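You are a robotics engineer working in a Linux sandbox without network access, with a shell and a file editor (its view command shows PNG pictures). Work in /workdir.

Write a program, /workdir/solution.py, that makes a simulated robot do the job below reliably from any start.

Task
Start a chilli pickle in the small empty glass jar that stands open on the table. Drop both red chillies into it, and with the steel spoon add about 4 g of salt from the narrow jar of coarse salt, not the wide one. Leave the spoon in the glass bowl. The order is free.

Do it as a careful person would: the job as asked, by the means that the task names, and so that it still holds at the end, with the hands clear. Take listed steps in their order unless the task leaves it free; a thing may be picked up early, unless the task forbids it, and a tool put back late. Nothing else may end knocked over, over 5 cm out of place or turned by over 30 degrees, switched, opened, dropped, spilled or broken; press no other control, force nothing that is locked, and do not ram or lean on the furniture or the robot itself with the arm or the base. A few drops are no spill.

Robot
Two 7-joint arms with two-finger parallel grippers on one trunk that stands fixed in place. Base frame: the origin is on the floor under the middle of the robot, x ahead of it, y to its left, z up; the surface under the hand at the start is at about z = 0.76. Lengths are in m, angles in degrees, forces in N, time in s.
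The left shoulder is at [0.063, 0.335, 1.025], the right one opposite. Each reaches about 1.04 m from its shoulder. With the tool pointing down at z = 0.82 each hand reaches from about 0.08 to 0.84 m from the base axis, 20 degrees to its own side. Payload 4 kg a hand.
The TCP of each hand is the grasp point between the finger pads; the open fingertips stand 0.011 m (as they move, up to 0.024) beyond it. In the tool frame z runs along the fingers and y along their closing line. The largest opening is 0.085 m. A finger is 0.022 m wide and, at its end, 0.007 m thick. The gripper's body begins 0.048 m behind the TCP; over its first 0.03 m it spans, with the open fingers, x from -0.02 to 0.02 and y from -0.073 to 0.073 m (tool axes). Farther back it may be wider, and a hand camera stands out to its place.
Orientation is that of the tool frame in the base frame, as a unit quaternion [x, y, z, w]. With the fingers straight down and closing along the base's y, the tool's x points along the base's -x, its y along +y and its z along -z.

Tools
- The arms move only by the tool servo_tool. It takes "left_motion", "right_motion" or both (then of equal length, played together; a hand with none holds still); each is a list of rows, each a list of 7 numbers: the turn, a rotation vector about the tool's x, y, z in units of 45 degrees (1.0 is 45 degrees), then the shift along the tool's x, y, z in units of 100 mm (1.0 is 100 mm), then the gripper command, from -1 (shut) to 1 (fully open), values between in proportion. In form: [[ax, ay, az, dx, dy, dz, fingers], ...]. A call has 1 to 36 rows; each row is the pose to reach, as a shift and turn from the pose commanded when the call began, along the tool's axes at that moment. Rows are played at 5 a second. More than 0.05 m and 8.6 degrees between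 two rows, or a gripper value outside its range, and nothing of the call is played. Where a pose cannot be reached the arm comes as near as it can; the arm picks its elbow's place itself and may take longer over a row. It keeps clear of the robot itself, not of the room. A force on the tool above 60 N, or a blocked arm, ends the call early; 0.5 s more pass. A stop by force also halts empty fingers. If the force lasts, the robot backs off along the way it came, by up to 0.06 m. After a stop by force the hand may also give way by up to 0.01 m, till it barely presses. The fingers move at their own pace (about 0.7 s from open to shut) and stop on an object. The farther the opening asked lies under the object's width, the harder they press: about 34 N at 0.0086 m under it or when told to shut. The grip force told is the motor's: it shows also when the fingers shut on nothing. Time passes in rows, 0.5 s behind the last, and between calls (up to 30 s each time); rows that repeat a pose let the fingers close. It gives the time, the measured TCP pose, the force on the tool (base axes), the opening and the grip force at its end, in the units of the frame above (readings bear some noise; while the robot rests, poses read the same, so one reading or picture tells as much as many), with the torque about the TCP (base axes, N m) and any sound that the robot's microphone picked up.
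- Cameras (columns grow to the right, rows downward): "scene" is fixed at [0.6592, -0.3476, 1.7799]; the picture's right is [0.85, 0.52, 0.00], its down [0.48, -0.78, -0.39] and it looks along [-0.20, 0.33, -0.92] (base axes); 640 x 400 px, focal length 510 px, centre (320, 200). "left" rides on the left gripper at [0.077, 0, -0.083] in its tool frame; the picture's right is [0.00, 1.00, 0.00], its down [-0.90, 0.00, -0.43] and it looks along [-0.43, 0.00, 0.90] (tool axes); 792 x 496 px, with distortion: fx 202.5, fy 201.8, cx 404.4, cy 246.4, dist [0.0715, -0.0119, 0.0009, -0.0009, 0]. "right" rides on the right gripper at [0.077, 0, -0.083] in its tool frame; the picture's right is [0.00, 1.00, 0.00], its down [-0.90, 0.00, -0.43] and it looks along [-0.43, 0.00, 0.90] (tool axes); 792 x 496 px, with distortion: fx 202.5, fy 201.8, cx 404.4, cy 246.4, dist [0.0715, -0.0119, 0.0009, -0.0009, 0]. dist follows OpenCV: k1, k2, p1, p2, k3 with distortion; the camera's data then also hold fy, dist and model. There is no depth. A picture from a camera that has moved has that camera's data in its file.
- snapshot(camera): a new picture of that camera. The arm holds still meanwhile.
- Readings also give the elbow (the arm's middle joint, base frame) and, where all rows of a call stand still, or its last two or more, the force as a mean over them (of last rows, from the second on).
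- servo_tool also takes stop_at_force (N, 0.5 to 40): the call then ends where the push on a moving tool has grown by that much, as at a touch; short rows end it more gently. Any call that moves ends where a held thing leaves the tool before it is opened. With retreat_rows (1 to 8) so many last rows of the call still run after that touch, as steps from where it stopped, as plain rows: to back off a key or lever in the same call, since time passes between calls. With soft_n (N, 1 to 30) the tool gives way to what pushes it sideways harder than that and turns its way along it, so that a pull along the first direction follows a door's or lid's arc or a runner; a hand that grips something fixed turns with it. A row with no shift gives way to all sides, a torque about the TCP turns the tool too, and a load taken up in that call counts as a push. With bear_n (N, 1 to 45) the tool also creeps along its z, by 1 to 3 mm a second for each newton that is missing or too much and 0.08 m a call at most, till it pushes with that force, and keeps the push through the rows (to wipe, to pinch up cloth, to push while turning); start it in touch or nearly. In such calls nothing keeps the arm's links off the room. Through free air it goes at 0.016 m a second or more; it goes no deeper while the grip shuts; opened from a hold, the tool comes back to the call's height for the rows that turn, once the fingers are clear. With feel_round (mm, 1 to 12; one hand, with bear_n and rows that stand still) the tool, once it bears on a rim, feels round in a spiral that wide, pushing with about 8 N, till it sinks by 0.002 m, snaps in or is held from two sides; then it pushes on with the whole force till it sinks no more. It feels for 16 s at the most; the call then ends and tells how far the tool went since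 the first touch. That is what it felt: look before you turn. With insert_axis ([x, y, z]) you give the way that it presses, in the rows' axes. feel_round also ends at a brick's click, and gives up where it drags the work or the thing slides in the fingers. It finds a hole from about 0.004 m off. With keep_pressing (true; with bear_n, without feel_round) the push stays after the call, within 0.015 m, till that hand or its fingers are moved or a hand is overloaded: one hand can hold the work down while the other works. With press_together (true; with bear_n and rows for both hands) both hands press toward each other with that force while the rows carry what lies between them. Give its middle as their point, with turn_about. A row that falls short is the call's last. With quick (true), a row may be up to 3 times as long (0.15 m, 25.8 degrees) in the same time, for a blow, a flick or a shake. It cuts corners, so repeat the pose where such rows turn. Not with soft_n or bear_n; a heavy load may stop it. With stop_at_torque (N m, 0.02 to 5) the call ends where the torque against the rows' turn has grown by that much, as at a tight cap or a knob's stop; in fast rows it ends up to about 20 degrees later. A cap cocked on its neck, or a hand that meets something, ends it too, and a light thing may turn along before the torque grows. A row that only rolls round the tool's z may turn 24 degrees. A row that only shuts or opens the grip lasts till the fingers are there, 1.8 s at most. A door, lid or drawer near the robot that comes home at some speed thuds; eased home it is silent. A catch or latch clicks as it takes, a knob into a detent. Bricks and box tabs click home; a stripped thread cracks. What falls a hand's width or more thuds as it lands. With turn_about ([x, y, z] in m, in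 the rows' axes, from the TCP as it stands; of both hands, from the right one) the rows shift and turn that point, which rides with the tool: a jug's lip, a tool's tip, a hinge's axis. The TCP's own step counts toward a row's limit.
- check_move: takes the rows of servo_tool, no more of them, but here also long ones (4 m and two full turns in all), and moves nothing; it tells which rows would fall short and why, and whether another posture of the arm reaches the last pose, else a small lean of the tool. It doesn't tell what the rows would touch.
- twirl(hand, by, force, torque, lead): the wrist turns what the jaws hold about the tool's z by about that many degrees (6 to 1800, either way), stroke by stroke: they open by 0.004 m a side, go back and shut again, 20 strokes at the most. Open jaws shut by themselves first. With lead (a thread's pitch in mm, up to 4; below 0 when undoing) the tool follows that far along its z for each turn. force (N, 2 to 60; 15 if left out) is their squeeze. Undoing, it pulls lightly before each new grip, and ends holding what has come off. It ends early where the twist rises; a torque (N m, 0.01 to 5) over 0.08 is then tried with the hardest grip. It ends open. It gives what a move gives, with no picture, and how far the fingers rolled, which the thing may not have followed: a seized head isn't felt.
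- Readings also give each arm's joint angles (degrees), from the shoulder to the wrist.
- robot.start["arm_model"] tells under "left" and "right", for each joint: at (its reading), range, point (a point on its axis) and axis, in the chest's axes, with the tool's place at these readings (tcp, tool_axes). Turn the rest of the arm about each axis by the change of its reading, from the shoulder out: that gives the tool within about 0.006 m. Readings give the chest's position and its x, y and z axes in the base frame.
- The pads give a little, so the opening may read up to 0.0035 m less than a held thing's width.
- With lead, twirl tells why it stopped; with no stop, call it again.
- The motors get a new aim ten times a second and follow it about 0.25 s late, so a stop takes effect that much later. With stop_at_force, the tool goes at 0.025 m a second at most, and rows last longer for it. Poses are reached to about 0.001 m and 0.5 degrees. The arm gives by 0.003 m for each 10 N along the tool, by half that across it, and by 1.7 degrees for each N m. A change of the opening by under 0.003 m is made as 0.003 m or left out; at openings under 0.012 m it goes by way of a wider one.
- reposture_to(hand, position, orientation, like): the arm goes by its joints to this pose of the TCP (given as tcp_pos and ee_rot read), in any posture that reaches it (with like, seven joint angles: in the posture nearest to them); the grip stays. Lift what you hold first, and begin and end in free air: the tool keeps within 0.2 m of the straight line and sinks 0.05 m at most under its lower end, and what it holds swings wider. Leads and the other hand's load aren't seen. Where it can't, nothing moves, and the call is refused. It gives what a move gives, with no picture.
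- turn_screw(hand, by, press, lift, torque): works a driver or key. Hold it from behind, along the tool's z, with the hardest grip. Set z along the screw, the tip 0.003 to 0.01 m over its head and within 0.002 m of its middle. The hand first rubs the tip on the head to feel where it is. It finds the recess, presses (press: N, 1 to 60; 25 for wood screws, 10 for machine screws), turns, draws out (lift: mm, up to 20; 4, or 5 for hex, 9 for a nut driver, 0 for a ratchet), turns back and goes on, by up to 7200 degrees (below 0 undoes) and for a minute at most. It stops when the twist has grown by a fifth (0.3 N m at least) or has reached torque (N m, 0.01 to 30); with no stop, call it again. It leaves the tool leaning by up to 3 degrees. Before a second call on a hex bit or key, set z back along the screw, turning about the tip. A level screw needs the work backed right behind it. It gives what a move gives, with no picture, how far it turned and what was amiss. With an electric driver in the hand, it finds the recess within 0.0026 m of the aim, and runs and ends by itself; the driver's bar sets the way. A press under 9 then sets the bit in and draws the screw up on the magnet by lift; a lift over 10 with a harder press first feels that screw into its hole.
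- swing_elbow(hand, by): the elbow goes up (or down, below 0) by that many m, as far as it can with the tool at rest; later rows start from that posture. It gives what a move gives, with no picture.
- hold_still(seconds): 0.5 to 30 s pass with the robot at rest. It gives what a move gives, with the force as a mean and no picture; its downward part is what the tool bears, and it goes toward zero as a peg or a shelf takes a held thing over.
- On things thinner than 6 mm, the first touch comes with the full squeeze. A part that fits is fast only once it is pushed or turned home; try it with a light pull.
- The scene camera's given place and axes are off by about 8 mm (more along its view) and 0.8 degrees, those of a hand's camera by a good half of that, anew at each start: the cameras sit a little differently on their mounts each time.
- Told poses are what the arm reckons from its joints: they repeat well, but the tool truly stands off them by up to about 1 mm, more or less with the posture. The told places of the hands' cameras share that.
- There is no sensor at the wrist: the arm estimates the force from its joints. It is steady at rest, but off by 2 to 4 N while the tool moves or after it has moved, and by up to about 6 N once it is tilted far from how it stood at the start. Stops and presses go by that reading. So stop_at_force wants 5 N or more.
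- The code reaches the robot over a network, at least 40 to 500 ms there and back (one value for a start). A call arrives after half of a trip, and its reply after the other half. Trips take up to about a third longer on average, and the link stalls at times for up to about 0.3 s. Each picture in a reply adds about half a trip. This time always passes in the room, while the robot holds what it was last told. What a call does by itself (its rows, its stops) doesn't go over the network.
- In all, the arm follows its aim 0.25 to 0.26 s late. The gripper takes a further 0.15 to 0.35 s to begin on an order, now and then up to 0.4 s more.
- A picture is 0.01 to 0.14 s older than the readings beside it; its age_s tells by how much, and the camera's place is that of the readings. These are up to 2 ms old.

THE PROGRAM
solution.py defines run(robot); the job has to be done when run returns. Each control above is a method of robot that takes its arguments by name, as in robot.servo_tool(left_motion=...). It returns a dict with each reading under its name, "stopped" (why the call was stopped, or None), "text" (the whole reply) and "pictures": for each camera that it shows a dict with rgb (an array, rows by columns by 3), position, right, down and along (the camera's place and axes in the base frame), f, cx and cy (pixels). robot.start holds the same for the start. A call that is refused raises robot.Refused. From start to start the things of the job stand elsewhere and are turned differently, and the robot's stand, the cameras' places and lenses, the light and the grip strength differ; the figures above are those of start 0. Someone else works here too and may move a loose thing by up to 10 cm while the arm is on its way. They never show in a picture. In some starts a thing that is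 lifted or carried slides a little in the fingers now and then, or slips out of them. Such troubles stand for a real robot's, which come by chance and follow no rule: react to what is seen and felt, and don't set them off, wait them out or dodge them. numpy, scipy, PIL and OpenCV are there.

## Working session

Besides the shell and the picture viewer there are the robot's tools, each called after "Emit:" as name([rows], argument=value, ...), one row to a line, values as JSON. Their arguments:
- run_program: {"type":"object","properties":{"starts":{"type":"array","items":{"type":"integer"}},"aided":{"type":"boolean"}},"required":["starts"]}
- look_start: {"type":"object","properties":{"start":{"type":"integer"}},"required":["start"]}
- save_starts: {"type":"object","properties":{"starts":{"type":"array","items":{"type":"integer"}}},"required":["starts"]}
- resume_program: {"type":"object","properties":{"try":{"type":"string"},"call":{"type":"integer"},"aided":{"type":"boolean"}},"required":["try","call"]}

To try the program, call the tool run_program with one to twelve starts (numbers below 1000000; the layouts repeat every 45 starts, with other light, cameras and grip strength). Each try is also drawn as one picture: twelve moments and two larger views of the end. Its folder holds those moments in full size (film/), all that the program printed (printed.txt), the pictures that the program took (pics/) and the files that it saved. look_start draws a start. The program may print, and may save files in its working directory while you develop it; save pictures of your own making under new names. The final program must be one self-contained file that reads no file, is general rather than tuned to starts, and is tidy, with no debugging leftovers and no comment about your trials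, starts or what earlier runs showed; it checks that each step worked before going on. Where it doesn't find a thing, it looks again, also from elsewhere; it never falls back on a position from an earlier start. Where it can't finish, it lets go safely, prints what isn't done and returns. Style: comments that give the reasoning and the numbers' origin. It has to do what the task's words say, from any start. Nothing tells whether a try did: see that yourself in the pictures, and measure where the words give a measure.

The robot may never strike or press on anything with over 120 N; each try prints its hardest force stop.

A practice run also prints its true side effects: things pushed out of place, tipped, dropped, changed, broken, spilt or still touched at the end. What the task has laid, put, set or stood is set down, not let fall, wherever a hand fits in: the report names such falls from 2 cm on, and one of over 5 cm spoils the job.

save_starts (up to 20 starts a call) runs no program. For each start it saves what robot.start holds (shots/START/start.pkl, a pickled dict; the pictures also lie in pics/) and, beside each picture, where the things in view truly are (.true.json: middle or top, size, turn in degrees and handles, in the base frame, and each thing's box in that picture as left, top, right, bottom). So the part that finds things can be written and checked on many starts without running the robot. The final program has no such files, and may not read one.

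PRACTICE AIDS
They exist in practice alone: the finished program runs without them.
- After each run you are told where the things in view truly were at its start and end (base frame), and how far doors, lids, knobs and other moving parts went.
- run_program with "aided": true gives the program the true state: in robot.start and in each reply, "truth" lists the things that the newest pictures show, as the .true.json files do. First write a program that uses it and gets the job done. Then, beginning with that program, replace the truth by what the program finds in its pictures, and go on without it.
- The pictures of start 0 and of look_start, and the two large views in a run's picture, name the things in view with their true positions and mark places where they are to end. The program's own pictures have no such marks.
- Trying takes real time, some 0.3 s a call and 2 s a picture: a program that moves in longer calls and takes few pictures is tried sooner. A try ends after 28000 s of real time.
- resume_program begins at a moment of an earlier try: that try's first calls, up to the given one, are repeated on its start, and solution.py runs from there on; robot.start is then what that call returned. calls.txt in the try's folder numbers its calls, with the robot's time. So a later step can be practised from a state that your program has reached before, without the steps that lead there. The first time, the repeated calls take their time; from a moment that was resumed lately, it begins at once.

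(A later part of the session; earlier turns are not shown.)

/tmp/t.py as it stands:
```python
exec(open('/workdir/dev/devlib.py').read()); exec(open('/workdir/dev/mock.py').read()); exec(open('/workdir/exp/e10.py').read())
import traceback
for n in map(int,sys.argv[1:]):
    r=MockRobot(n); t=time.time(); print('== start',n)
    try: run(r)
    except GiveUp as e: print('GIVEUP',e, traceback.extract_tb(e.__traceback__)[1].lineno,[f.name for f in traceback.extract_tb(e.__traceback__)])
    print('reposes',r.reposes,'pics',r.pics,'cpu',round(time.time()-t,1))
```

```bash
cd /workdir; cat src/40_seeing.py src/45_spoon.py src/47_jar.py
```

```text
# ---------------------------------------------------------------- finding the things

# Radius and height of the dark line that each vessel's rim draws, and the radius of its body.
RIMS = {"empty jar": (0.0344, 0.878, 0.040), "salt jar": (0.0305, 0.8835, 0.0375), "glass bowl": (0.0638, 0.8114, 0.065)}
BED = 0.797                 # height of the salt's surface in the standing jar
WORKTOP = np.array([0.72, 0.0]), 0.6        # middle and half width of the part of the table that is in reach


def shade(picture):
    """Log brightness in the mix of colours in which the cloth's red and white nearly cancel,
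    so that what darkens the cloth stands out."""
    return np.log(picture.rgb.astype(np.float32) + 8) @ np.float32([3.0, -1.4, -0.6])


def slid(image, rows, columns):
    """Each cell gets the value that lies so many cells on."""
    return cv2.warpAffine(image, np.float32([[1, 0, columns], [0, 1, rows]]), image.shape[::-1],
                          flags=cv2.INTER_LINEAR | cv2.WARP_INVERSE_MAP)


def ring_votes(picture, grid, radius, z):
    """For a ring round each cell: the share of it that shows as a thin dark line (0 to 1), and
    the weight of that finding, which grows with sharpness and with how much of the ring is in view."""
    points = grid.points(z)
    pixel = picture.grain(points)
    weight = (picture.shows(points) * np.minimum(1, 0.0017 / pixel) ** 2).astype(np.float32)
    flat = blur(picture.sample(blur(shade(picture), 0.5), points), 0.0011 / grid.step)
    scale = (0.002 / grid.step) ** 2
    xx, yy, xy = (cv2.Sobel(flat, cv2.CV_32F, a, b, scale=scale / 4) for a, b in ((0, 2), (2, 0), (1, 1)))
    votes, total = np.zeros((2,) + grid.shape, np.float32)
    for c, s, _ in circle((0, 0, 0), 1, n=48).astype(np.float32):
        across = c * c * xx + 2 * c * s * xy + s * s * yy
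        along = xx + yy - across
        dark = np.clip((across - np.abs(along)) / 0.08, -0.5, 1)       # clipped, so a strong edge counts no more
        votes += slid(dark * weight, c * radius / grid.step, s * radius / grid.step)
        total += slid(weight, c * radius / grid.step, s * radius / grid.step)
    return votes / 48, total / 48


def ring_score(pictures, grid, name):
    """Mean over the pictures; a ring at another height shows in one of them at the most."""
    votes, total = np.sum([ring_votes(p, grid, *RIMS[name][:2]) for p in pictures], 0)
    return votes / (total + 0.25)


def find_vessel(pictures, name, near, reach, apart=()):
    """The best place for that vessel's rim within reach of near, and its score: about 0.5 for the
    real one, under 0.25 for chance. The salt jar must also show its white salt."""
    grid = Grid.around(near, reach + RIMS[name][0] + 0.006, 0.001 if reach < 0.05 else 0.002)
    points = grid.points(BED)
    score = ring_score(pictures, grid, name) * (np.abs(points[..., :2] - near[:2]).max(-1) <= reach)
    if name == "salt jar":
        white = np.clip((0.5 - fused(pictures, [redness(p) for p in pictures], points)) / 0.3, 0, 1)
        score *= 0.4 + 0.6 * blur(white, 0.01 / grid.step)
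    for other in apart:
        score[np.linalg.norm(points[..., :2] - other[:2], axis=-1) < 0.06] = 0
    cell, best = peak(score)
    return grid.at(cell, RIMS[name][1]), best


def redness(picture):
    """How much redder than grey each pixel is, in units of the cloth's range in this picture:
    0 for its palest threads, 1 for its reddest. That takes out the camera's colour cast."""
    red = np.log(picture.rgb.astype(np.float32) + 8) @ np.float32([1, -1, 0])
    points = Grid((0.25, -0.45), (1.1, 0.4), 0.005).points(TABLE)
    cloth = picture.sample(red, points)[picture.shows(points)]
    cloth = cloth[cloth > 0.02] if np.sum(cloth > 0.02) > 500 else np.array([0.1, 0.75])
    pale, deep = np.percentile(cloth, [8, 88])
    return (red - pale) / (deep - pale)


def fused(pictures, images, points):
    """Mean of the pictures' values at these points, with the sharper ones counting more."""
    weights = [p.shows(points) * (0.002 / p.grain(points)) ** 3 for p in pictures]
    values = [p.sample(image, points) for p, image in zip(pictures, images)]
    return np.float32(np.sum(np.multiply(weights, values), 0) / (sum(weights) + 1e-6))


def find_chillies(pictures, grid):
    """Red pods, reddest first: about 70 by 9 mm and twice as red as the cloth, which the dark spike
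    of red pepper is not. Each comes as points along its middle line, from the green stalk to the tip."""
    points = grid.points(TABLE + 0.006)
    red = blur(fused(pictures, [redness(p) for p in pictures], points), 0.001 / grid.step)
    parts = ndimage.label(cv2.morphologyEx(np.uint8(red > 1.55), cv2.MORPH_CLOSE, np.ones((3, 3))))[0]
    pods = []
    for k in 1 + np.flatnonzero(np.bincount(parts.ravel())[1:] * grid.step ** 2 > 0.00015):
        body, strength = points[parts == k], np.percentile(red[parts == k], 80)
        centre = body.mean(0)
        axis = np.linalg.svd(body - centre, full_matrices=False)[2][0]
        side = np.cross(UP, axis)
        s, t = (body - centre) @ axis, (body - centre) @ side
        bend = np.polyfit(s, t, 2)
        length, width = np.ptp(s), 3.5 * np.std(t - np.polyval(bend, s))
        along = np.concatenate([s.min() - [0.012, 0.008], np.linspace(s.min(), s.max(), 9), s.max() + [0.008, 0.012]])
        middle = centre + np.outer(along, axis) + np.outer(np.polyval(bend, along), side)
        beyond = ndimage.map_coordinates(red, grid.cell(middle[[0, 1, -2, -1]]).T, order=1)
        if DEBUG and 0.035 < length < 0.1 and width < 0.02: print('   cand', centre.round(3), 'len %.3f w %.4f str %.2f skew %.4f' % (length, width, strength, s.min() + s.max()), beyond.round(2))
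        if 0.048 < length < 0.09 and width < 0.015 and strength > 1.95:
            pods.append((strength, middle[2:-2][::1 if beyond[:2].sum() < beyond[2:].sum() else -1]))
    return [middle for _, middle in sorted(pods, key=lambda pod: -pod[0])]


# The spoon's frame: origin at the handle's end, z along the handle, x toward the hollow side.
# Rows: distance from the end, half width, height over the handle's plane.
# The bowl is an ellipse of 56 by 37 mm, a little narrower toward the tip.
SPOON = np.array([[0, 0, 0], [2, 3, 0], [5, 4.5, 0], [10, 5.7, 0], [18, 6.5, 0], [35, 6.5, 0], [70, 5.8, 0], [85, 4.2, 0],
                  [98, 3, -1.5], [108, 4, -4]] + [[140 + 28 * np.cos(t), 18.5 * np.sin(t) * (1 - 0.065 * np.cos(t)), -4]
                                                  for t in np.linspace(2.8, 0, 18)]) / 1000
SPOON_SLOPE = 24.4          # of the handle, when the spoon leans on the glass bowl's rim
SPOON_OVERHANG = 0.0585     # how far the handle then sticks out beyond that rim


def spoon_outline(first, last, step=0.0035):
    """Points on the edge of that stretch of the spoon, and the directions out of it."""
    ring = np.vstack([SPOON[:, ::-1], (SPOON[:, ::-1] * [1, -1, 1])[::-1]])
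    run = np.concatenate([[0], np.cumsum(np.linalg.norm(np.diff(ring, axis=0), axis=1))])
    at = np.arange(0.001, run[-1], step)
    edge, ahead = (np.column_stack([np.interp(at + d, run, c) for c in ring.T]) for d in (0, 0.001))
    out = np.cross(ahead - edge, [1, 0, 0])
    keep = (first <= edge[:, 2]) & (edge[:, 2] <= last)
    return edge[keep], (out / np.linalg.norm(out, axis=1, keepdims=True))[keep]


def steel_features(picture):
    """Redness, log brightness, and whether the gripper is in the way."""
    return np.dstack([blur(redness(picture), 0.6), blur(np.log(picture.rgb[..., 0].astype(np.float32) + 8), 0.6),
                      picture.free().astype(np.float32)])


def outline_score(pictures, features, poses, outline, spread=0.0):
    """How well a steel shape fits at each pose, up to 1: grey inside, and either redder outside or
    a step in brightness. Steel mirrors the room, so it may be the darker or the lighter side."""
    edge, out = outline
    score, count = np.zeros((2, len(poses)))
    for p, feature in zip(pictures, features):
        reach = max(spread, 0.0005, 1.1 * np.linalg.norm(carry(poses[0], edge.mean(0)) - p.eye) / p.focal[0])
        inner, outer = (p.sample(feature, (edge + d * out) @ poses[:, :3, :3].transpose(0, 2, 1) + poses[:, None, :3, 3])
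                        for d in (-min(reach, 0.003), reach))
        seen = (inner[..., 2] * outer[..., 2] > 0.99) * min(1, 0.002 / reach + spread / 0.004)
        grey = np.clip((0.55 - inner[..., 0]) / 0.4, 0, 1)
        step = np.tanh((outer[..., 0] - inner[..., 0]) / 0.4) + np.tanh(np.abs(outer[..., 1] - inner[..., 1]) / 0.5)
        score += np.mean(seen * grey * step / 2, 1)
        count += np.mean(seen, 1)
    return score / (count + 0.15)


def climb(score, start, spread, rounds=6, tries=160):
    """Best parameters near start, by sampling ever closer round the best ones so far."""
    random = np.random.default_rng(0)
    best, spread = np.array(start, float), np.array(spread, float)
    for _ in range(rounds):
        trials = np.vstack([best, best + spread * random.standard_normal((tries, len(best)))])
        top = trials[np.argsort(-score(trials))[:tries // 12]]
        best, spread = top[:4].mean(0), 0.3 * spread + 0.8 * top.std(0)
    return best, float(score(best[None])[0])


def spoon_poses(x):
    """Poses from rows of: the handle's end (3), the azimuth it points to, its slope."""
    turns = Rotation.from_euler("ZY", np.column_stack([x[:, 3] + 180, x[:, 4]]), degrees=True).as_matrix()
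    poses = np.tile(np.eye(4), (len(x), 1, 1))
    poses[:, :3, :3], poses[:, :3, 3] = turns @ axes([1, 0, 0], UP), x[:, :3]
    return poses


def leaning(bowl, x):
    """Poses of a spoon that leans in the bowl, from rows of: the azimuth where it lies on the rim,
    its skew from that radius, how far it sticks out, its slope, its lift off the rim."""
    radius = RIMS["glass bowl"][0]
    rim = np.array([bowl[0], bowl[1], 0.8157]) + radius * heading(x[:, 0], 0 * x[:, 0]).T + np.outer(x[:, 4], UP)
    end = rim + x[:, 2:3] * heading(x[:, 0] + x[:, 1], -x[:, 3]).T
    return spoon_poses(np.column_stack([end, x[:, 0] + x[:, 1], x[:, 3]]))


def find_leaning_spoon(pictures, bowl):
    features = [steel_features(p) for p in pictures]
    handle, whole = spoon_outline(0, 0.075), spoon_outline(0, 0.125)
    guesses = np.array(list(itertools.product(range(0, 360, 3), range(-30, 31, 5), (0.05, 0.06, 0.07), [SPOON_SLOPE], [0])))
    guess = guesses[np.argmax(outline_score(pictures, features, leaning(bowl, guesses), handle, 0.003))]
    usual, range_of = np.array([SPOON_OVERHANG, SPOON_SLOPE, 0]), np.array([0.02, 3, 0.002])

    def score(x):
        return (outline_score(pictures, features, leaning(bowl, x), whole)
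                - 0.01 * np.sum(((x[:, 2:] - usual) / range_of) ** 2, 1))

    best, fit = climb(score, guess, [1.5, 3, 0.005, 1, 0.0007])
    DEBUG('   spoon', best.round(4), round(fit, 2))
    return leaning(bowl, best[None])[0], fit


def held_spoon_poses(x):
    """Poses in the tool frame from rows of: the handle's end (3), pitch and yaw. The flat pads
    leave the spoon free to slide and pitch, and little else."""
    poses = np.tile(np.eye(4), (len(x), 1, 1))
    poses[:, :3, :3], poses[:, :3, 3] = Rotation.from_euler("YX", x[:, 3:], degrees=True).as_matrix(), x[:, :3]
    return poses


def fit_held_spoon(picture, tool, guess, close=False):
    """The spoon's pose in the hand whose tool is at that pose, and how well it fits. That hand's own
    camera finds a spoon that has pitched far, but sees it end on; the other's, from close by, shows its bowl exactly."""
    features = [steel_features(picture)]
    outline = spoon_outline(0.115, 1, 0.0015) if close else spoon_outline(0.05, 1)
    usual = np.array([*guess[:3, 3], *Rotation.from_matrix(guess[:3, :3]).as_euler("YXZ", degrees=True)[:2]])
    loose = np.array([0.001, 0.0005, 0.003, 1.5, 1.0] if close else [0.002, 0.0005, 0.003, 8, 0.5])

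    def score(x, spread=0.0):
        return (outline_score([picture], features, tool @ held_spoon_poses(x), outline, spread)
                - 0.004 * np.sum(((x - usual) / loose) ** 2, 1))

    best, _ = climb(lambda x: score(x, 0.0015), usual, loose, rounds=3, tries=600)
    best, fit = climb(score, best, np.minimum(loose / 3, 1))
    DEBUG('   held spoon', close, best.round(4), round(fit, 2), carry(held_spoon_poses(best[None])[0], (-0.004, 0, 0.168)).round(4))
    return held_spoon_poses(best[None])[0], fit


# The salt jar's frame: origin in the middle of its mouth, z up its axis, x away from the hand.
JAR_HEIGHT = 0.1225
# Seen from the hand that holds it, the glass draws dark lines along the rim, the far side of the
# neck's foot and the near side of the shoulder. Rows: radius, depth under the rim, from and to (degrees).
JAR_LINES = ((0.0303, 0, -180, 180), (0.029, 0.0145, -80, 80), (0.0362, 0.027, 125, 235))
JAR_RIM_EDGES = ((0.0313, 0, -180, 180), (0.028, 0, -180, 180))


def held_jar_poses(x):
    """Poses in the tool frame from rows of: the mouth (3) and the axis' lean back toward the hand."""
    poses = np.tile(np.eye(4), (len(x), 1, 1))
    poses[:, :3, :3] = Rotation.from_euler("Y", x[:, 3], degrees=True).as_matrix() @ axes([1, 0, 0], [0, 0, 1])
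    poses[:, :3, 3] = x[:, :3]
    return poses


def fit_held_jar(picture, guess):
    """The jar's pose in the hand, from that hand's own picture, and how well it fits (up to 1)."""
    grey = np.log(picture.rgb.astype(np.float32).mean(2) + 10)
    dark = np.tanh((blur(grey, 6) - blur(grey, 1.8)) / 0.25)
    slope = np.dstack([cv2.Sobel(blur(grey, 1), cv2.CV_32F, a, b, scale=1 / 8) for a, b in ((1, 0), (0, 1))])

    def arcs(x, rows, ahead=0.0):
        points = np.array([r * heading(np.linspace(a, b, 48) + ahead, np.zeros(48)).T - d * UP for r, d, a, b in rows])
        poses = (picture.tool @ held_jar_poses(x))[:, None]
        return points @ poses[..., :3, :3].swapaxes(-1, -2) + poses[..., None, :3, 3]

    def lines(x):
        return picture.sample(dark, arcs(x, JAR_LINES)).mean((1, 2))

    def edges(x):
        points = arcs(x, JAR_RIM_EDGES)
        run = picture.project(arcs(x, JAR_RIM_EDGES, 1.0)) - picture.project(points)
        run /= np.linalg.norm(run, axis=-1, keepdims=True)
        g = picture.sample(slope, points)
        across, along = np.abs(g[..., 0] * run[..., 1] - g[..., 1] * run[..., 0]), np.abs(np.sum(g * run, -1))
        return np.tanh((across - 2 * along) / 0.12).mean((1, 2))

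    # A jar that slides turns about the pads, which lie at the TCP, and moves along its axis or out of them.
    lean = np.degrees(np.arctan2(-guess[2, 2], guess[0, 2]))
    trials = np.array([[*turn([0, 1, 0], more) @ (guess[:3, 3] + up * guess[:3, 2] + out * guess[:3, 0]), lean + more]
                       for more in np.arange(-16, 16.1, 1) for up in np.arange(-0.022, 0.0101, 0.001)
                       for out in np.arange(-0.006, 0.0061, 0.002)])
    starts, rough = [[*guess[:3, 3], lean]], lines(trials)
    for _ in range(6):
        starts.append(trials[np.argmax(rough)])
        rough[np.all(np.abs(trials - starts[-1]) < [0.0015, 1, 0.0015, 2.5], 1)] = -1

    def score(x):
        return (edges(x) + lines(x)) / 2

    fits = [climb(score, start, [0.0007, 0.0007, 0.0007, 1.2], tries=120) for start in starts]
    fits = [climb(score, start, [0.0005, 0.0003, 0.0005, 1.0], tries=120) for start, _ in fits]
    best, fit = max(fits, key=lambda found: found[1])
    DEBUG('   held jar', best.round(4), round(fit, 2), [round(f, 2) for _, f in fits])
    return held_jar_poses(best[None])[0], fit
```

```bash
cd /workdir; cat src/60_job.py
```

```text
# ---------------------------------------------------------------- the job

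SPOON_TIP = np.array([-0.004, 0, 0.168])
SPOON_BALLS = [(0, 0, z, 0.008) for z in (0.06, 0.08, 0.1)] + [(-0.004, 0, z, 0.017) for z in (0.128, 0.153)]
SHOW = (0.018, 0.006, -10)  # where in the salt jar's mouth the spoon is shown to the left camera
JAR_ROLL = 50
JAR_TILT = 75               # the salt heaps at about 45 degrees, so it gathers at the low wall and stays in
# Where the hands look from: position, azimuth and dip of the tool. The camera looks 25 degrees lower.
VIEWS = (("left", (0.48, 0.27, 1.04), -8, 56), ("right", (0.46, -0.22, 1.04), 15, 56),
         ("right", (0.68, -0.17, 1.02), 20, 42), ("left", (0.78, 0.25, 1.02), -12, 42))
MORE_VIEWS = (("left", (0.72, 0.45, 1.04), 20, 42), ("right", (0.70, -0.45, 1.04), -15, 42),
              ("right", (0.55, -0.10, 1.06), 35, 65), ("left", (0.55, 0.10, 1.06), -35, 65))
REST = {"left": pose((0.52, 0.33, 1.05), axes(heading(0, 50), UP)), "right": pose((0.57, -0.28, 1.05), axes(heading(58, 15), UP))}


class Slipped(Exception):
    """A thing has left the fingers, or was never between them."""


def back(T, distance):
    return shifted(T, -distance * T[:3, 2])


def spoon_at(point, place, azimuth, dip, roll=0.0):
    """Pose of the spoon with that point of it at that place."""
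    R = axes(heading(azimuth, dip), UP) @ turn([0, 0, 1], roll)
    return pose(place - R @ point, R)


def spoon_in_jar(jar, depth, low, slant, roll=0.0):
    """Pose of the spoon in the tilted jar: its tip so deep under the rim and so far from the axis
    toward the low wall, its handle steeper than the axis by slant."""
    axis = jar[:3, 2]
    down = -unit(UP - axis * axis[2])
    return spoon_at(SPOON_TIP, jar[:3, 3] - depth * axis + low * down, azimuth_of(-axis), dip_of(-axis) + slant, roll)


class Job(Hands):
    def __init__(self, robot):
        super().__init__(robot)
        self.pictures = [self.picture(h, robot.start) for h in HANDS]
        self.places = {}                        # middle of each vessel's rim
        self.held = {h: None for h in HANDS}
        self.in_hand = {}                       # pose of the held thing in the tool frame
        self.bulk = {}                          # balls round it, in its own frame
        self.width = {}                         # opening that the fingers read on it

    # -- moving with things in the hands

    def go(self, hand, *poses, **options):
        arrived = self.move(hand, *poses, **options)
        self.feel(hand, arrived)
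        if not arrived:
            raise GiveUp("the %s hand was stopped (%s)" % (hand, self.now["stopped"]))

    def go_best(self, hand, options, **more):
        try:
            index = self.reach(hand, options, **more)
        except GiveUp:
            self.feel(hand, False)
            raise
        self.feel(hand, True)
        return index

    def feel(self, hand, arrived):
        """Fingers that have lost their thing shut further."""
        if self.held[hand] and not arrived:
            self.now = self.robot.hold_still(seconds=1.0)
        for h in HANDS:
            if self.held[h] and self.opening(h) < 0.6 * self.width[h]:
                name, self.held[h], self.load[h] = self.held[h], None, []
                raise Slipped("the %s slipped out of the %s hand" % (name, h))

    def grasp(self, hand, name, widths, in_hand, balls):
        """Shuts the fingers; balls (x, y, z, radius) give the thing's bulk in its own frame."""
        width = self.fingers(hand, 0.0)
        if not widths[0] <= width <= widths[1]:
            self.fingers(hand, min(0.085, widths[1] + 0.02))
            self.go(hand, shifted(back(self.aim[hand], 0.06), 0.02 * UP))
            raise Slipped("the %s hand did not get hold of the %s" % (hand, name))
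        self.held[hand], self.width[hand], self.bulk[hand] = name, width, balls
        self.hold(hand, in_hand)

    def hold(self, hand, in_hand):
        self.in_hand[hand] = in_hand
        self.load[hand] = [(*carry(in_hand, ball[:3]), ball[3]) for ball in self.bulk[hand]]

    def release(self, hand, opening):
        self.held[hand], self.load[hand] = None, []
        self.fingers(hand, opening)

    def holding(self, hand, thing):
        """The tool pose that has the held thing at this pose."""
        return thing @ inverse(self.in_hand[hand])

    def rest(self, hand):
        self.go_best(hand, [(0, [REST[hand]])], opening=None if self.held[hand] else 0.085)

    # -- looking

    def look_from(self, hand, position, azimuth, dip):
        self.go_best(hand, [(0, [pose(position, axes(heading(azimuth, dip), UP))])])
        return self.picture(hand)

    def note(self, name, place):
        self.places[name] = place
        self.room.glass[name] = (place[0], place[1], RIMS[name][2], RIMS[name][1] + 0.001)
        self.room.clear(place, RIMS[name][2] + 0.03)

    def survey(self):
        """Looks over the table, sets the cameras right and finds the three vessels."""
        for views in (VIEWS, MORE_VIEWS):
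            self.pictures += [self.look_from(*view) for view in views]
            calibrate(self.pictures[-8:], self.mounts)
            self.room.survey(self.pictures)
            for name in ("salt jar", "glass bowl", "empty jar"):
                others = [place for other, place in self.places.items() if other != name]
                place, score = find_vessel(self.pictures, name, *WORKTOP, others)
                DEBUG(name, place.round(4), round(score, 2))
                if score > 0.27:
                    self.note(name, place)
            if len(self.places) == 3:
                return

    def view(self, hand):
        """A picture in which what the hand holds is known to hide the room."""
        picture = self.picture(hand)
        picture.cover = [(*carry(picture.tool, ball[:3]), ball[3]) for ball in self.load[hand]]
        return picture

    def still_there(self, name, hand):
        """Checks a vessel's place and makes it more exact. One that is off by over 4 mm may be on the
        move, so two looks have to agree. Returns the last picture, or None if the vessel is gone."""
        for _ in range(4):
            picture, last = self.view(hand), self.places[name]
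            place, score = find_vessel([picture], name, last, 0.012)
            DEBUG('   check', name, place.round(4), (place - last).round(4), round(score, 2), TRUTH(name))
            if score < 0.24:
                return None
            self.note(name, place)
            if np.linalg.norm(place - last) < 0.004:
                return picture
        return None

    def find_again(self, name, hand):
        """A vessel is not where it was: it may have been moved by up to 0.1 m. The hand looks from
        higher up and from both sides; it does not turn, so that it spills nothing."""
        here, pictures = self.aim[hand], []
        forward = azimuth_of(here[:3, 2] + 0.3 * here[:3, 0])
        raised = shifted(back(here, 0.03), UP * max(0.02, 0.98 - here[2, 3]))
        others = [place for other, place in self.places.items() if other != name]
        self.go(hand, raised)
        for side, behind, reach in ((-0.07, 0.02, 0.13), (0.07, 0.02, 0.13), (-0.13, 0.1, 0.25), (0.13, 0.1, 0.25)):
            for share in (1, 0.5, 0):
                spot = shifted(raised, share * side * heading(forward + 90) - behind * heading(forward))
                if self.can(hand, [spot], (name,)):
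                    self.go(hand, spot, step=0.025)
                    break
            pictures.append(self.view(hand))
            place, score = find_vessel(pictures[-3:], name, self.places[name], reach, others)
            DEBUG('   again', name, place.round(4), round(score, 2), TRUTH(name))
            if len(pictures) > 1 and score > 0.27:
                return self.note(name, place)
        raise GiveUp("the %s is not to be seen" % name)

    def come_to(self, hand, name, options_for, closer=0, **more):
        """Goes to the first pose of the best option for that vessel, and on by so many more, and makes
        sure at each that the vessel has not been moved meanwhile. Returns the option's other poses for
        the vessel's exact place, and the last picture."""
        for _ in range(4):
            index = self.go_best(hand, options_for(self.places[name]), **more)
            picture = self.still_there(name, hand)
            for k in range(1, closer + 1):
                if picture:
                    self.go(hand, options_for(self.places[name])[index][1][k], step=0.02, swing=5)
                    picture = self.still_there(name, hand)
            if picture:
                return options_for(self.places[name])[index][1][closer + 1:], picture
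            self.find_again(name, hand)
        raise GiveUp("the %s does not stay in its place" % name)

    # -- the spoon

    def from_behind(self, spoon):
        """The right hand takes the handle's last 40 mm, in line with it; it keeps 15 mm from the bowl's rim."""
        grip = spoon @ pose((0, 0, 0.017))
        return [shifted(back(grip, 0.075), 0.02 * UP), back(grip, 0.05), grip, shifted(back(grip, 0.01), 0.09 * UP)]

    def see_spoon(self, pictures):
        spoon, fit = find_leaning_spoon(pictures, self.places["glass bowl"])
        if fit < 0.25:
            raise GiveUp("the spoon is not to be seen in the glass bowl")
        for along in (0, 0.03):
            self.room.clear(carry(spoon, (0, 0, along)), 0.035)
        return spoon

    def turn_spoon(self, spoon, turns):
        """The left hand pinches the handle from above and turns the spoon round in its bowl by one
        of these (penalty, degrees). Returns the spoon's new pose."""
        bowl = self.places["glass bowl"]

        def keys(spoon, by, dip, side, swing):
            outward = azimuth_of(-spoon[:3, 2])
            z = heading(outward, dip)
            grip = pose(carry(spoon, (0, 0, 0.029)) - 0.014 * z, axes(z, side * heading(outward, dip - 90)))
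            steps = np.linspace(0, by, 1 + int(np.ceil(abs(by) / swing)))
            arc = [swung(shifted(grip, 0.012 * UP), bowl, UP, step) for step in steps]
            view = shifted(back(grip, 0.08), 0.02 * UP - 0.07 * heading(outward) * (side > 0))     # the bowl clear of the fingers
            return [view, back(grip, 0.06), grip, *arc, shifted(arc[-1], -0.0115 * UP), shifted(back(arc[-1], 0.05), 0.04 * UP)]

        ways = [(penalty + abs(dip - 70) / 10 + (side < 0), (by, dip, side))
                for penalty, by in turns for dip in (50, 60, 70, 85) for side in (1, -1)]
        index = self.go_best("left", [(p, keys(spoon, *way, 30)) for p, way in ways], opening=0.036, skip=("glass bowl",))
        self.fingers("left", 0.085)
        picture = self.still_there("glass bowl", "left")
        if not picture:
            self.find_again("glass bowl", "left")
            return self.see_spoon([self.picture("left")])
        bowl, spoon = self.places["glass bowl"], self.see_spoon([picture])
        _, over, grip, *arc, down, away = keys(spoon, *ways[index][1], 7.5)
        self.go("left", over, opening=0.036, step=0.015)
        self.go("left", grip, step=0.015)
        self.grasp("left", "spoon", (0.009, 0.016), inverse(grip) @ spoon, [])
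        self.go("left", arc[0], step=0.006)
        self.go("left", *arc[1:], swing=8)
        self.go("left", down, step=0.004)
        self.release("left", 0.036)
        self.go("left", away)
        return swung(spoon, bowl, UP, ways[index][1][0])

    def take_spoon(self, spoon):
        """The scoop needs the spoon in line with the right hand. Where its handle points away from
        that hand, the left one turns it first."""
        for _ in range(5):
            bowl = self.places["glass bowl"]
            now = azimuth_of(-spoon[:3, 2])
            off = wrap(azimuth_of(self.arms["right"].shoulder - bowl) - now)
            turns = [0] + [wrap(off + more) for more in range(-45, 46, 15)]
            options = [(abs(wrap(by - off)) / 15, self.from_behind(swung(spoon, bowl, UP, by))) for by in turns]
            ranked = self.rank("right", options, 0.036, ("glass bowl", "left"))
            if not ranked:
                raise GiveUp("the right hand cannot get at the spoon")
            costs = {turns[index]: cost for cost, index, _ in ranked[::-1]}
            if costs.get(0, np.inf) > ranked[0][0] + 8:
                good = sorted(costs, key=costs.get)[:3]
                whole = [(costs[by] + abs(by + more) / 90, by + more) for by in good for more in (0, -360 * np.sign(by))]
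                partly = [(30, part * by) for _, by in whole[:2] for part in (0.35, 0.6)]
                spoon = self.turn_spoon(spoon, whole + partly)
                self.rest("left")
                continue
            self.go_best("right", [(0, self.from_behind(spoon))], opening=0.036, skip=("glass bowl",))
            picture = self.still_there("glass bowl", "right")
            if not picture:
                self.find_again("glass bowl", "right")
                spoon = self.see_spoon([self.picture("right")])
                continue
            spoon = self.see_spoon([picture])
            _, near, grip, up = self.from_behind(spoon)
            self.go("right", near, grip, step=0.015)
            self.grasp("right", "spoon", (0.009, 0.016), inverse(grip) @ spoon, SPOON_BALLS)
            self.go("right", up, step=0.02)
            return self.rest("right")
        raise GiveUp("the spoon could not be taken")

    def see_held_spoon(self):
        seen, fit = fit_held_spoon(self.picture("right"), self.tool("right"), self.in_hand["right"])
        if fit > 0.2:
            self.hold("right", seen)

    def lay_spoon_down(self):
        """Leans the spoon in the glass bowl, 1 mm over where it will rest."""
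        self.see_held_spoon()

        def options(bowl):
            toward = azimuth_of(self.arms["right"].shoulder - bowl)
            rests = leaning(bowl, np.array([[toward + more, 0, SPOON_OVERHANG, SPOON_SLOPE, 0.001] for more in range(-45, 46, 15)]))
            grips = [self.holding("right", rest) for rest in rests]
            return [(abs(k - 3), [shifted(back(grip, 0.01), 0.09 * UP), shifted(grip, 0.015 * UP), grip, back(grip, 0.05),
                                  shifted(back(grip, 0.07), 0.08 * UP)]) for k, grip in enumerate(grips)]

        (near, grip, *away), _ = self.come_to("right", "glass bowl", options, skip=("glass bowl",))
        self.go("right", near, step=0.02)
        self.go("right", grip, step=0.005)
        self.release("right", 0.036)
        self.go("right", *away, step=0.025)

    # -- the salt jar

    def take_salt_jar(self):
        """From the side and low down, near its centre of mass, where the 3.5 N of its weight cannot
        turn it between the pads. The palm stays just clear of the glass."""
        def options(rim):
            toward = azimuth_of(rim - self.arms["left"].shoulder)
            found = []
            for more, dip, rise in itertools.product(range(-60, 61, 12), (20, 26), (0.0, 0.05)):
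                short = 0.002 if dip == 20 else 0.0055
                grip = pose([*rim[:2], TABLE + 0.052] - short * heading(toward + more), axes(heading(toward + more, dip), UP))
                held = inverse(pose([*rim[:2], TABLE + JAR_HEIGHT], axes(UP, grip[:3, 2]))) @ grip
                found.append((abs(more) / 25 + (dip - 20) / 2 + rise * 10,
                              [shifted(back(grip, 0.095), (0.015 + rise) * UP), shifted(back(grip, 0.05), rise / 2 * UP),
                               grip, shifted(grip, 0.14 * UP), *[jar @ held for jar in self.station(0.62, 0.18, 0)]]))
            return found

        (near, grip, up, *_), _ = self.come_to("left", "salt jar", options, opening=0.085, skip=("salt jar",))
        self.go("left", near, grip, step=0.015)
        self.home = pose([*self.places["salt jar"][:2], TABLE + JAR_HEIGHT], axes(UP, grip[:3, 2]))
        self.grasp("left", "salt jar", (0.069, 0.079), inverse(grip) @ self.home, [(0, 0, -0.085, 0.04), (0, 0, -0.03, 0.04)])
        del self.room.glass["salt jar"]
        self.go("left", up, step=0.02)

    def see_held_jar(self):
        seen, fit = fit_held_jar(self.picture("left"), self.in_hand["left"])
        if fit > 0.36:
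            self.hold("left", seen)

    def put_salt_jar_back(self):
        """To the place and the turn that it had. It is lowered till the table takes it."""
        high = shifted(self.home, 0.15 * UP)
        self.go_best("left", [(0, [self.holding("left", high)])], steady=True)
        self.go("left", self.holding("left", shifted(self.home, 0.025 * UP)), step=0.025)
        self.see_held_jar()
        self.go("left", self.holding("left", shifted(self.home, 0.006 * UP)), step=0.008)
        self.move("left", self.holding("left", shifted(self.home, -0.002 * UP)), step=0.002, stop_at_force=8)
        self.release("left", 0.085)
        self.note("salt jar", self.home[:3, 3])
        here = self.aim["left"]
        self.go("left", back(here, 0.05), shifted(back(here, 0.095), 0.065 * UP), step=0.02)

    # -- the salt

    def station(self, x, y, more):
        """Poses of the jar at a place for scooping: upright, tilted but drawn back, and pushed over the
        spoon. It tilts toward the right hand, and the left one ends half above it, so that its camera
        sees into the spoon."""
        middle = np.array([x, y, 1.01])
        forward = azimuth_of(middle - self.arms["left"].shoulder) + more
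        upright = pose(middle + 0.06 * UP, axes(UP, heading(forward)))
        tilted = swung(upright, middle, heading(forward), JAR_TILT)
        tilted = swung(tilted, middle, tilted[:3, 2], -JAR_ROLL)
        away = 0.13 * heading(forward + 90)
        return shifted(upright, away), shifted(tilted, away), back(tilted, 0.055), tilted

    def in_jar(self, jar, *keys):
        return [self.holding("right", spoon_in_jar(jar, *key)) for key in keys]

    def scoop_keys(self, jar, depth):
        return self.in_jar(jar, (0.045, 0.016, 15), (0.058, 0.0295, 15), (depth, 0.0295, 15),
                           (depth - 0.002, 0.012, 0), (0.068, -0.004, -10), SHOW)

    def shed_keys(self, jar, roll):
        return self.in_jar(jar, (0.068, 0, -5), (0.068, 0, -5, -roll), (0.068, 0, -5), SHOW)

    def work_keys(self, jar):
        return self.in_jar(jar, SHOW) + self.scoop_keys(jar, 0.08) + self.shed_keys(jar, 60)

    def choose_station(self):
        stations = [self.station(*at) for at in itertools.product((0.54, 0.62, 0.70), (0.08, 0.16, 0.24), (-15, 0, 15))]
        target = self.places["empty jar"]
        costs = np.array([50.0 * max(0, 0.2 - np.linalg.norm((jars[1][:3, 3] - target)[:2])) for jars in stations])
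        for hand, options in (("left", [[self.holding("left", jar) for jar in jars] for jars in stations]),
                              ("right", [self.work_keys(jars[-1]) for jars in stations])):
            paths = [route([self.aim[hand]] + keys, 0.04, 12) for keys in options]
            postures = self.arms[hand].follow(np.tile(self.joints(hand), (len(paths), 1)), paths)
            costs += self.costs(hand, *postures, self.opening(hand), HANDS)
        DEBUG('   stations', np.sort(costs)[:6].round(1), stations[np.argmin(costs)][-1][:3, 3].round(2), round(azimuth_of(stations[np.argmin(costs)][0][:3, 0])))
        if costs.min() >= 100:
            raise GiveUp("the two hands have no place to work together")
        return stations[np.argmin(costs)]

    def dump_options(self, rim):
        """The spoon comes level to the side of the mouth, then over it, dips its tip in and rolls over.
        Rows: the tip's place ahead of, left of and over the mouth's middle; dip; share of the roll."""
        rows = ((0, 0.055, 0.06, 3, 0), (0.006, 0, 0.024, 10, 0), (0.013, 0, 0.001, 25, 0), (0.021, 0, -0.016, 35, 0.15),
                (0.021, 0, -0.016, 35, 0.55), (0.021, 0, -0.016, 35, 1), (0.012, 0, 0.03, 35, 1))
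        found = []
        toward = azimuth_of(rim - self.arms["right"].shoulder)
        for more, roll in itertools.product(range(-15, 76, 15), (-110, 110)):
            level = axes(UP, heading(toward + more))
            keys = [spoon_at(SPOON_TIP, rim + level @ place, toward + more, dip, share * roll) for *place, dip, share in rows]
            found.append((abs(more - 40) / 25, [self.holding("right", key) for key in keys]))
        return found

    def top_views(self, rim):
        """Poses from which the right camera sees the jar's whole floor through its mouth, past the fingers."""
        toward = azimuth_of(rim - self.arms["right"].shoulder)
        mount = inverse(self.pictures[1].tool) @ self.pictures[1].place()
        found = []
        for more, (dip, roll), side, z in itertools.product(range(-30, 61, 15), ((33, 62), (42, 70)), (-1, 1), (1.0, 1.04, 1.09)):
            R = axes(heading(toward + more, dip), UP) @ turn([0, 0, 1], side * roll)
            eye = np.array([*rim[:2], z]) - 0.012 * heading(toward + more)
            found.append((abs(more - 20) / 30 + (z - 1) * 60, [pose(eye - R @ mount[:3, 3], R)]))
        return found
```

```bash
cd /workdir; cat exp/e12.py; cat dev/debug.py dev/build.sh dev/devlib.py dev/t.py
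```

```text
def status(J, tag):
    DEBUG(tag, J.now['time_s'], *[np.round(J.now[h + '_joint angles']).astype(int).tolist() for h in HANDS], J.opening('left'), J.opening('right'))

def show(J, tag, fit=True):
    TAG(tag); p = J.picture('left')
    if fit:
        seen, f = fit_held_spoon(p, J.tool('right'), J.in_hand['right'], close=True)
        if f > 0.22: J.hold('right', seen)

def enter(J, st):
    keys = J.work_keys(st[-1])
    if not J.can('right', keys): J.go_best('right', [(0, [REST['right']] + keys)])
    J.go('right', keys[0]); J.raise_elbow('right')
    J.see_held_jar(); J.see_held_spoon()
    J.go('right', *J.in_jar(st[-1], SHOW))
    J.go('left', *[J.holding('left', j) for j in st[2:]], step=0.02)
    show(J, 'empty')

def scoop(J, st, depth):
    k = J.scoop_keys(st[-1], depth)
    J.play('right', route([J.aim['right']] + k[:2], 0.012, 6) + route(k[1:5], 0.006, 5) + line(k[4], k[5], 0.012))
    show(J, 'scoop %.3f' % depth); status(J, 'scooped')

def shed(J, st, roll):
    J.go('right', *J.shed_keys(st[-1], roll), step=0.017, swing=7.5)
    show(J, 'shed %d' % roll)

def leave(J, st):
    J.go('left', *[J.holding('left', j) for j in st[2:0:-1]], step=0.02)

def dump(J):
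    keys, _ = J.come_to('right', 'empty jar', J.dump_options, closer=1, skip=('empty jar',), steady=True, step=0.025, swing=5)
    J.play('right', route([J.aim['right']] + keys[:-1], 0.008, 7) + line(*keys[-2:], 0.02)); status(J, 'dumped')
    try:
        J.go_best('right', J.top_views(J.places['empty jar']), steady=True); TAG('count'); J.still_there('empty jar', 'right'); status(J, 'count')
    except GiveUp as e: DEBUG(e)

def free_spot(J):
    g = J.room.grid; P = g.points(0); busy = J.room.heights > TABLE
    for x, y, r, _ in J.room.glass.values(): busy |= np.hypot(P[..., 0] - x, P[..., 1] - y) < r
    d = ndimage.distance_transform_edt(~busy) * g.step
    far = np.hypot(P[..., 0] - 0.063, P[..., 1] + 0.335)
    d = np.minimum(d, 0.11) - 0.05 * abs(far - 0.68) - (far < 0.55) - (far > 0.9) - (P[..., 0] < 0.33) - (P[..., 1] > 0.15) - (P[..., 1] < -0.45)
    c, best = peak(d); DEBUG('spot', g.at(c, 0), best); return g.at(c, 0.805)

def run(robot):
    np.set_printoptions(suppress=True)
    J = Job(robot)
    J.survey(); status(J, 'survey')
    spoon = J.see_spoon(J.pictures)
    J.take_spoon(spoon); status(J, 'spoon')
    J.see_held_spoon()
    J.take_salt_jar(); status(J, 'jar')
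    J.see_held_jar()
    st = J.choose_station()
    J.go('left', *[J.holding('left', j) for j in st[:2]], swing=6); status(J, 'tilted')
    enter(J, st)
    for d in (0.068, 0.072, 0.076): scoop(J, st, d)
    for r in (30, 42, 54): shed(J, st, r)
    leave(J, st); dump(J)
    enter(J, st); scoop(J, st, 0.076); leave(J, st); dump(J)
    enter(J, st); scoop(J, st, 0.081); leave(J, st)
    spot = free_spot(J)
    opts = [(p, [shifted(k[1], 0.09 * UP)] + k[1:]) for p, k in J.dump_options(spot)]
    keys = opts[J.go_best('right', opts, steady=True, step=0.025, swing=5)][1]
    J.go('right', keys[1], step=0.02); J.go('right', *keys[2:-1], step=0.008, swing=7); J.go('right', shifted(keys[-1], 0.06 * UP)); status(J, 'spilled')
    for off in ((0.03, 0.02, 0), (0.0, -0.04, 0), (-0.03, 0.04, 0)):
        try: J.go_best('right', J.top_views(spot + off)); TAG('spill'); J.picture('right')
        except GiveUp as e: DEBUG(e)
    status(J, 'end')

import pickle as _pickle
_last = {}
def DEBUG(*a):
    np.set_printoptions(suppress=True, linewidth=200)
    with open('log.txt', 'a') as f: print(*a, file=f)
def TRUTH(name):
    return [t['centre'] for t in _last.get('truth') or [] if t['name'] == name]
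def _picture(self, camera, reply=None, _plain=Hands.picture):
    import sys
    reply = reply or self.robot.snapshot(camera=camera)
    p = _plain(self, camera, reply); _last['truth'] = reply.get('truth'); n = _last['n'] = _last.get('n', -1) + 1
    chain = []; f = sys._getframe(1)
    while f and len(chain) < 4: chain.append(f.f_code.co_name); f = f.f_back
    meta = dict(name=camera, told=p.told, mount=p.mount.copy(), opening=p.opening, tools={h: self.tool(h) for h in HANDS}, in_hand=dict(getattr(self, 'in_hand', {})),
                load=dict(self.load), places=dict(getattr(self, 'places', {})), truth=_last['truth'], chain=chain, tag=_last.pop('tag', ''), time=self.now['time_s'])
    _last.setdefault('metas', []).append(meta)
    with open('metas.pkl', 'wb') as f: _pickle.dump(_last['metas'], f)
    DEBUG('      pic', n, camera, self.now['time_s'], meta['tag'], chain[:3])
    return p
Hands.picture = _picture
def TAG(t): _last['tag'] = t
#!/bin/bash
# build.sh [exp file] : solution.py = src/*.py + debug + experiment
cd /workdir; cat src/*.py dev/debug.py $1 > solution.py; python3 -m py_compile solution.py && wc -l solution.py
import glob,json,os,sys,time,pickle
def loadsrc(upto='99'):
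    src=''.join(open(f).read() for f in sorted(glob.glob('/workdir/src/*.py')) if os.path.basename(f)[:2]<=upto)
    open('/tmp/_all.py','w').write(src)
    return compile(src,'/tmp/_all.py','exec')
exec(loadsrc()); np.set_printoptions(suppress=True,linewidth=200); DEBUG=print
def new_mounts(): return {n:np.zeros(6) for n in('left','right','scene')}
def loadpic(f,mounts,opening=0.085):
    d=json.load(open(f[:-4]+'.json')); d['rgb']=cv2.imread(f)[:,:,::-1].copy(); n=f[:-4].split('_')[-1]
    p=Picture(d,mounts[n],n); p.opening=opening; p.file=f; return p
def draw(im,p,pts,col=(0,255,0),sc=1,off=(0,0)):
    for u,v in (p.project(pts)-off+0.5)*sc-0.5:
        if abs(u)<1e4 and abs(v)<1e4: cv2.circle(im,(int(round(u)),int(round(v))),1,col,-1)
def zoom(p,box,sc): 
    x0,y0,x1,y1=box; return cv2.resize(p.rgb[y0:y1,x0:x1],None,fx=sc,fy=sc,interpolation=cv2.INTER_CUBIC)
def tile(ims,cols):
    ims=[np.dstack([i]*3) if i.ndim==2 else i for i in ims]
    H=max(i.shape[0] for i in ims); W=max(i.shape[1] for i in ims)
    ims=[cv2.copyMakeBorder(np.ascontiguousarray(i),0,H-i.shape[0],0,W-i.shape[1],0) for i in ims]
    while len(ims)%cols: ims.append(np.zeros_like(ims[0]))
    return np.vstack([np.hstack(ims[i:i+cols]) for i in range(0,len(ims),cols)])
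def save(im,f='/workdir/view/a.png'): cv2.imwrite(f,np.clip(im,0,255).astype(np.uint8)[:,:,::-1])
def truth(s):
    th={}
    for c in ['scene','left','right']:
        for t in json.load(open(f'/workdir/shots/{s}/pics/000_{c}.true.json'))['things']:
            th.setdefault((t['name'],tuple(t['centre'])),t)
    return list(th.values())
def tfind(s,name): return [t for t in truth(s) if t['name']==name]
def survey(s,run='009'):
    f=f'/workdir/dev/cache_{run}_{s}.pkl'; m=new_mounts()
    pics=[loadpic(x,m) for x in sorted(glob.glob(f'/workdir/runs/{run}_start{s}/pics/*.png')) if 'scene' not in x][:6]
    if os.path.exists(f):
        for k,v in pickle.load(open(f,'rb')).items(): m[k][:]=v
    else:
        t=time.time(); n=calibrate(pics,m); print('cal',s,n,round(time.time()-t,1)); pickle.dump(m,open(f,'wb'))
    return pics
CAM=pose((0.077,0,-0.083),Rotation.from_matrix(np.column_stack([[0,1,0],[-.9026,0,-.4305],[-.4305,0,.9026]])).as_matrix())
def runpics(s,run):
    P=survey(s,run); m={p.name:p.mount for p in P}; out={}
    for f in sorted(glob.glob(f'/workdir/runs/{run}_start{s}/pics/*.png')):
        if 'scene' in f: continue
        p=loadpic(f,m); p.tool=p.told@inverse(CAM); out[os.path.basename(f)[:3] if '000' not in os.path.basename(f) else p.name]=p
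    return out
def metapics(s,run):
    """pictures of a run that saved metas.pkl, in the order taken"""
    d=f'/workdir/runs/{run}_start{s}'; M=pickle.load(open(d+'/metas.pkl','rb'))
    files=[f for f in sorted(glob.glob(d+'/pics/*.png')) if 'scene' not in f]; out=[]
    for k,m in enumerate(M):
        cand=[f for f in files if f.endswith(m['name']+'.png')]
        f=min(cand,key=lambda f:np.linalg.norm(np.array(json.load(open(f[:-4]+'.json'))['position'])-m['told'][:3,3])>1e-6); files.remove(f)
        p=loadpic(f,{m['name']:(m['mount'] if k>5 else [x for x in M if x['name']==m['name']][-1]['mount']).copy()},m['opening']); p.tool=m['tools'][m['name']]; p.m=m; p.tag=m['tag']; p.k=k; p.s=s; out.append(p)
    return out
import sys
exec(open('/workdir/dev/devlib.py').read()); exec(open('/workdir/dev/mock.py').read()); exec(open(sys.argv[1]).read())
import traceback
if os.environ.get('V'):
    _p=Hands.play
    def _play(self,hand,path,*a,**k):
        r=_p(self,hand,path,*a,**k); T=self.tool(hand)
        print('     play',hand,len(path),T[:3,3].round(2),round(azimuth_of(T[:3,2])),round(dip_of(T[:3,2])),np.degrees(self.joints(hand)).round().astype(int).tolist(),[f.name for f in traceback.extract_stack()][2:5]); return r
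    Hands.play=_play
for n in map(int,sys.argv[2:]):
    r=MockRobot(n); t=time.time(); print('== start',n)
    try: run(r)
    except GiveUp as e: print('GIVEUP',e, traceback.extract_tb(e.__traceback__)[1].lineno,[f.name for f in traceback.extract_tb(e.__traceback__)])
    print('reposes',r.reposes,'pics',r.pics,'cpu',round(time.time()-t,1))
```

```bash
cd /workdir; cat dev/mock.py; cat /tmp/a.py; ls runs view; cat runs/012_start3/printed.txt | head -50; nproc
```

```text
class MockRobot:
    """kinematics only; pictures come from a survey run, perception is patched by mockjob()"""
    class Refused(Exception): pass
    def __init__(s,n):
        s.start=pickle.load(open(f'/workdir/shots/{n}/start.pkl','rb')); s.now=dict(s.start); s.t=0; s.n=n
        s.arms={h:Arm(s.start,h) for h in HANDS}; s.q={h:np.radians(s.start[h+'_joint angles']) for h in HANDS}
        s.cmd={h:s.arms[h].forward(s.q[h])[0] for h in HANDS}; s.log=[]; s.block={h:0 for h in HANDS}; s.reposes=0; s.pics=0; s.now['stopped']=None
    def read(s):
        for h in HANDS:
            T=s.arms[h].forward(s.q[h])[0]; s.now[h+'_tcp_pos']=T[:3,3]; s.now[h+'_ee_rot']=Rotation.from_matrix(T[:3,:3]).as_quat(); s.now[h+'_joint angles']=np.degrees(s.q[h])
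        s.now['time_s']=round(s.t,1); return dict(s.now)
    def snapshot(s,camera): s.t+=.4; s.pics+=1; return dict(s.start,text='')
    def hold_still(s,seconds): s.t+=seconds; return s.read()
    def servo_tool(s,**k):
        for h in HANDS:
            if h+'_motion' in k:
                rows=k[h+'_motion']; assert 1<=len(rows)<=36
                P=[s.cmd[h]@pose(np.array(r[3:6])*.1,Rotation.from_rotvec(np.array(r[:3])*np.pi/4).as_matrix()) for r in rows]
                for A,B in zip([s.cmd[h]]+P,P):
                    d,a=gap(A,B); assert d<=0.05 and a<=8.6,(d,a)
                qs,e=s.arms[h].follow(s.q[h][None],[route([s.cmd[h]]+P,0.02,4)]); s.q[h]=qs[0,-1]; s.cmd[h]=P[-1]
                if e.max()>0.003: print('   MOCK short',h,e.max(),np.degrees(s.q[h]).round()); s.cmd[h]=s.arms[h].forward(s.q[h])[0]
                s.now[h+'_gripper_width']=max(s.block[h],(rows[-1][6]+1)*0.0425); s.t+=len(rows)*.2+.9
        return s.read()
    def reposture_to(s,hand,position,orientation,like):
        T=pose(position,Rotation.from_quat(orientation).as_matrix()); q=s.arms[hand].approach(np.radians(like)[None],T[None],10)[0][0]
        s.t+=1+np.degrees(abs(q-s.q[hand]).max())/20; s.q[hand]=q; s.cmd[hand]=T; s.reposes+=1; return s.read()
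def _swing(s,hand,by):
    u=s.arms[hand].upright([s.cmd[hand]]); s.q[hand]=u[0 if s.q[hand][5]>0 else 1]; s.t+=3; return s.read()
MockRobot.swing_elbow=_swing
def _survey(self):
    n=self.robot.n
    for v in VIEWS: self.look_from(*v)
    real=glob.glob(f'/workdir/dev/cache_*_{n}.pkl')
    self.room.heights[:]=TABLE; P=self.room.grid.points(0)[...,:2]; T=truth(n)
    for t in T:
        if t['name'] not in RIMS and t['name'] not in('spoon','chilli') and t['foot_top_z'][1]>0.775 and max(t['size'][:2])<0.3:
            m=np.linalg.norm(P-t['centre'][:2],axis=-1)<min(t['size'][:2])/2+0.01; self.room.heights[m]=np.maximum(self.room.heights[m],min(0.885,t['foot_top_z'][1]+0.015))
    b=tfind(n,'glass bowl')[0]; R=turn(UP,b['yaw']+90); bc=np.array(b['centre'])
    for off,r,top in(((.192,.287),.068,.885),((-.148,.007),.045,.82),((-.098,.247),.08,.80),((.07,.27),.04,.83)):
        self.room.heights[np.linalg.norm(P-(bc+R@[*off,0])[:2],axis=-1)<r]=top
    if real: self.room.survey(survey(n,sorted(real)[-1].split('_')[-2]))
    for name in RIMS: self.note(name,np.array([*tfind(n,name)[0]['centre'][:2],RIMS[name][1]]))
    self.robot.spoon=leaning(self.places['glass bowl'],np.array([[b['yaw']+90+6.7,6.5,.0585,24.4,0]]))[0]
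def _grasp(self,hand,name,widths,in_hand,balls):
    self.robot.block[hand]=sum(widths)/2; _g(self,hand,name,widths,in_hand,balls)
def _release(self,hand,opening):
    if self.held[hand]=='spoon': self.robot.spoon=self.tool(hand)@self.in_hand[hand]
    self.robot.block[hand]=0; _r(self,hand,opening)
_g,_r=Job.grasp,Job.release
Job.survey=_survey; Job.grasp=_grasp; Job.release=_release
Job.still_there=lambda s,n,h:s.view(h)
TAG=lambda t:None; TRUTH=lambda n:None
fit_held_spoon=lambda *a,**k:(None,0)
Job.see_spoon=lambda s,p:s.robot.spoon
Job.see_held_spoon=lambda s:s.picture('right'); Job.see_held_jar=lambda s:s.picture('left')
exec(open('/workdir/dev/devlib.py').read())
S=pickle.load(open('/workdir/dev/loads.pkl','rb'))
def facing(p,spoon):
    c=carry(spoon,(-0.005,0,0.152)); R=axes(c-p.eye,spoon[:3,2]); step=0.0002
    u,v=np.meshgrid(np.arange(-0.024,0.02,step),np.arange(-0.022,0.022,step),indexing='ij')
    return c+u[...,None]*R[:,0]+v[...,None]*R[:,1]
ims=[]
for name,p,sp,kn in S:
    if kn==0 and len(ims)%3: continue
    P=facing(p,sp); im=p.sample(p.rgb,P).copy()
    m=np.zeros(p.rgb.shape[:2],np.uint8); cv2.fillPoly(m,[np.int32(np.rint(p.project(carry(sp,spoon_outline(0.125,1,0.001)[0]))))],1)
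    M=p.sample(m,P); e=M-cv2.erode(M,np.ones((3,3))); im[e>0]=(0,255,0)
    cv2.putText(im,f'{name} {kn}',(3,14),0,0.42,(0,255,255),1); ims.append(im)
save(tile(ims,8))
runs:
003_start0
004_start0
005_start2
006_start2
007_start2
008_start2
009_start1
009_start18
009_start3
009_start4
009_start5
009_start6
010_start1
010_start4
010_start6
010_start9
011_start1
011_start4
011_start6
011_start9
012_start3
012_start5
012_start7
012_start8

view:
a.png
b.png
2
```

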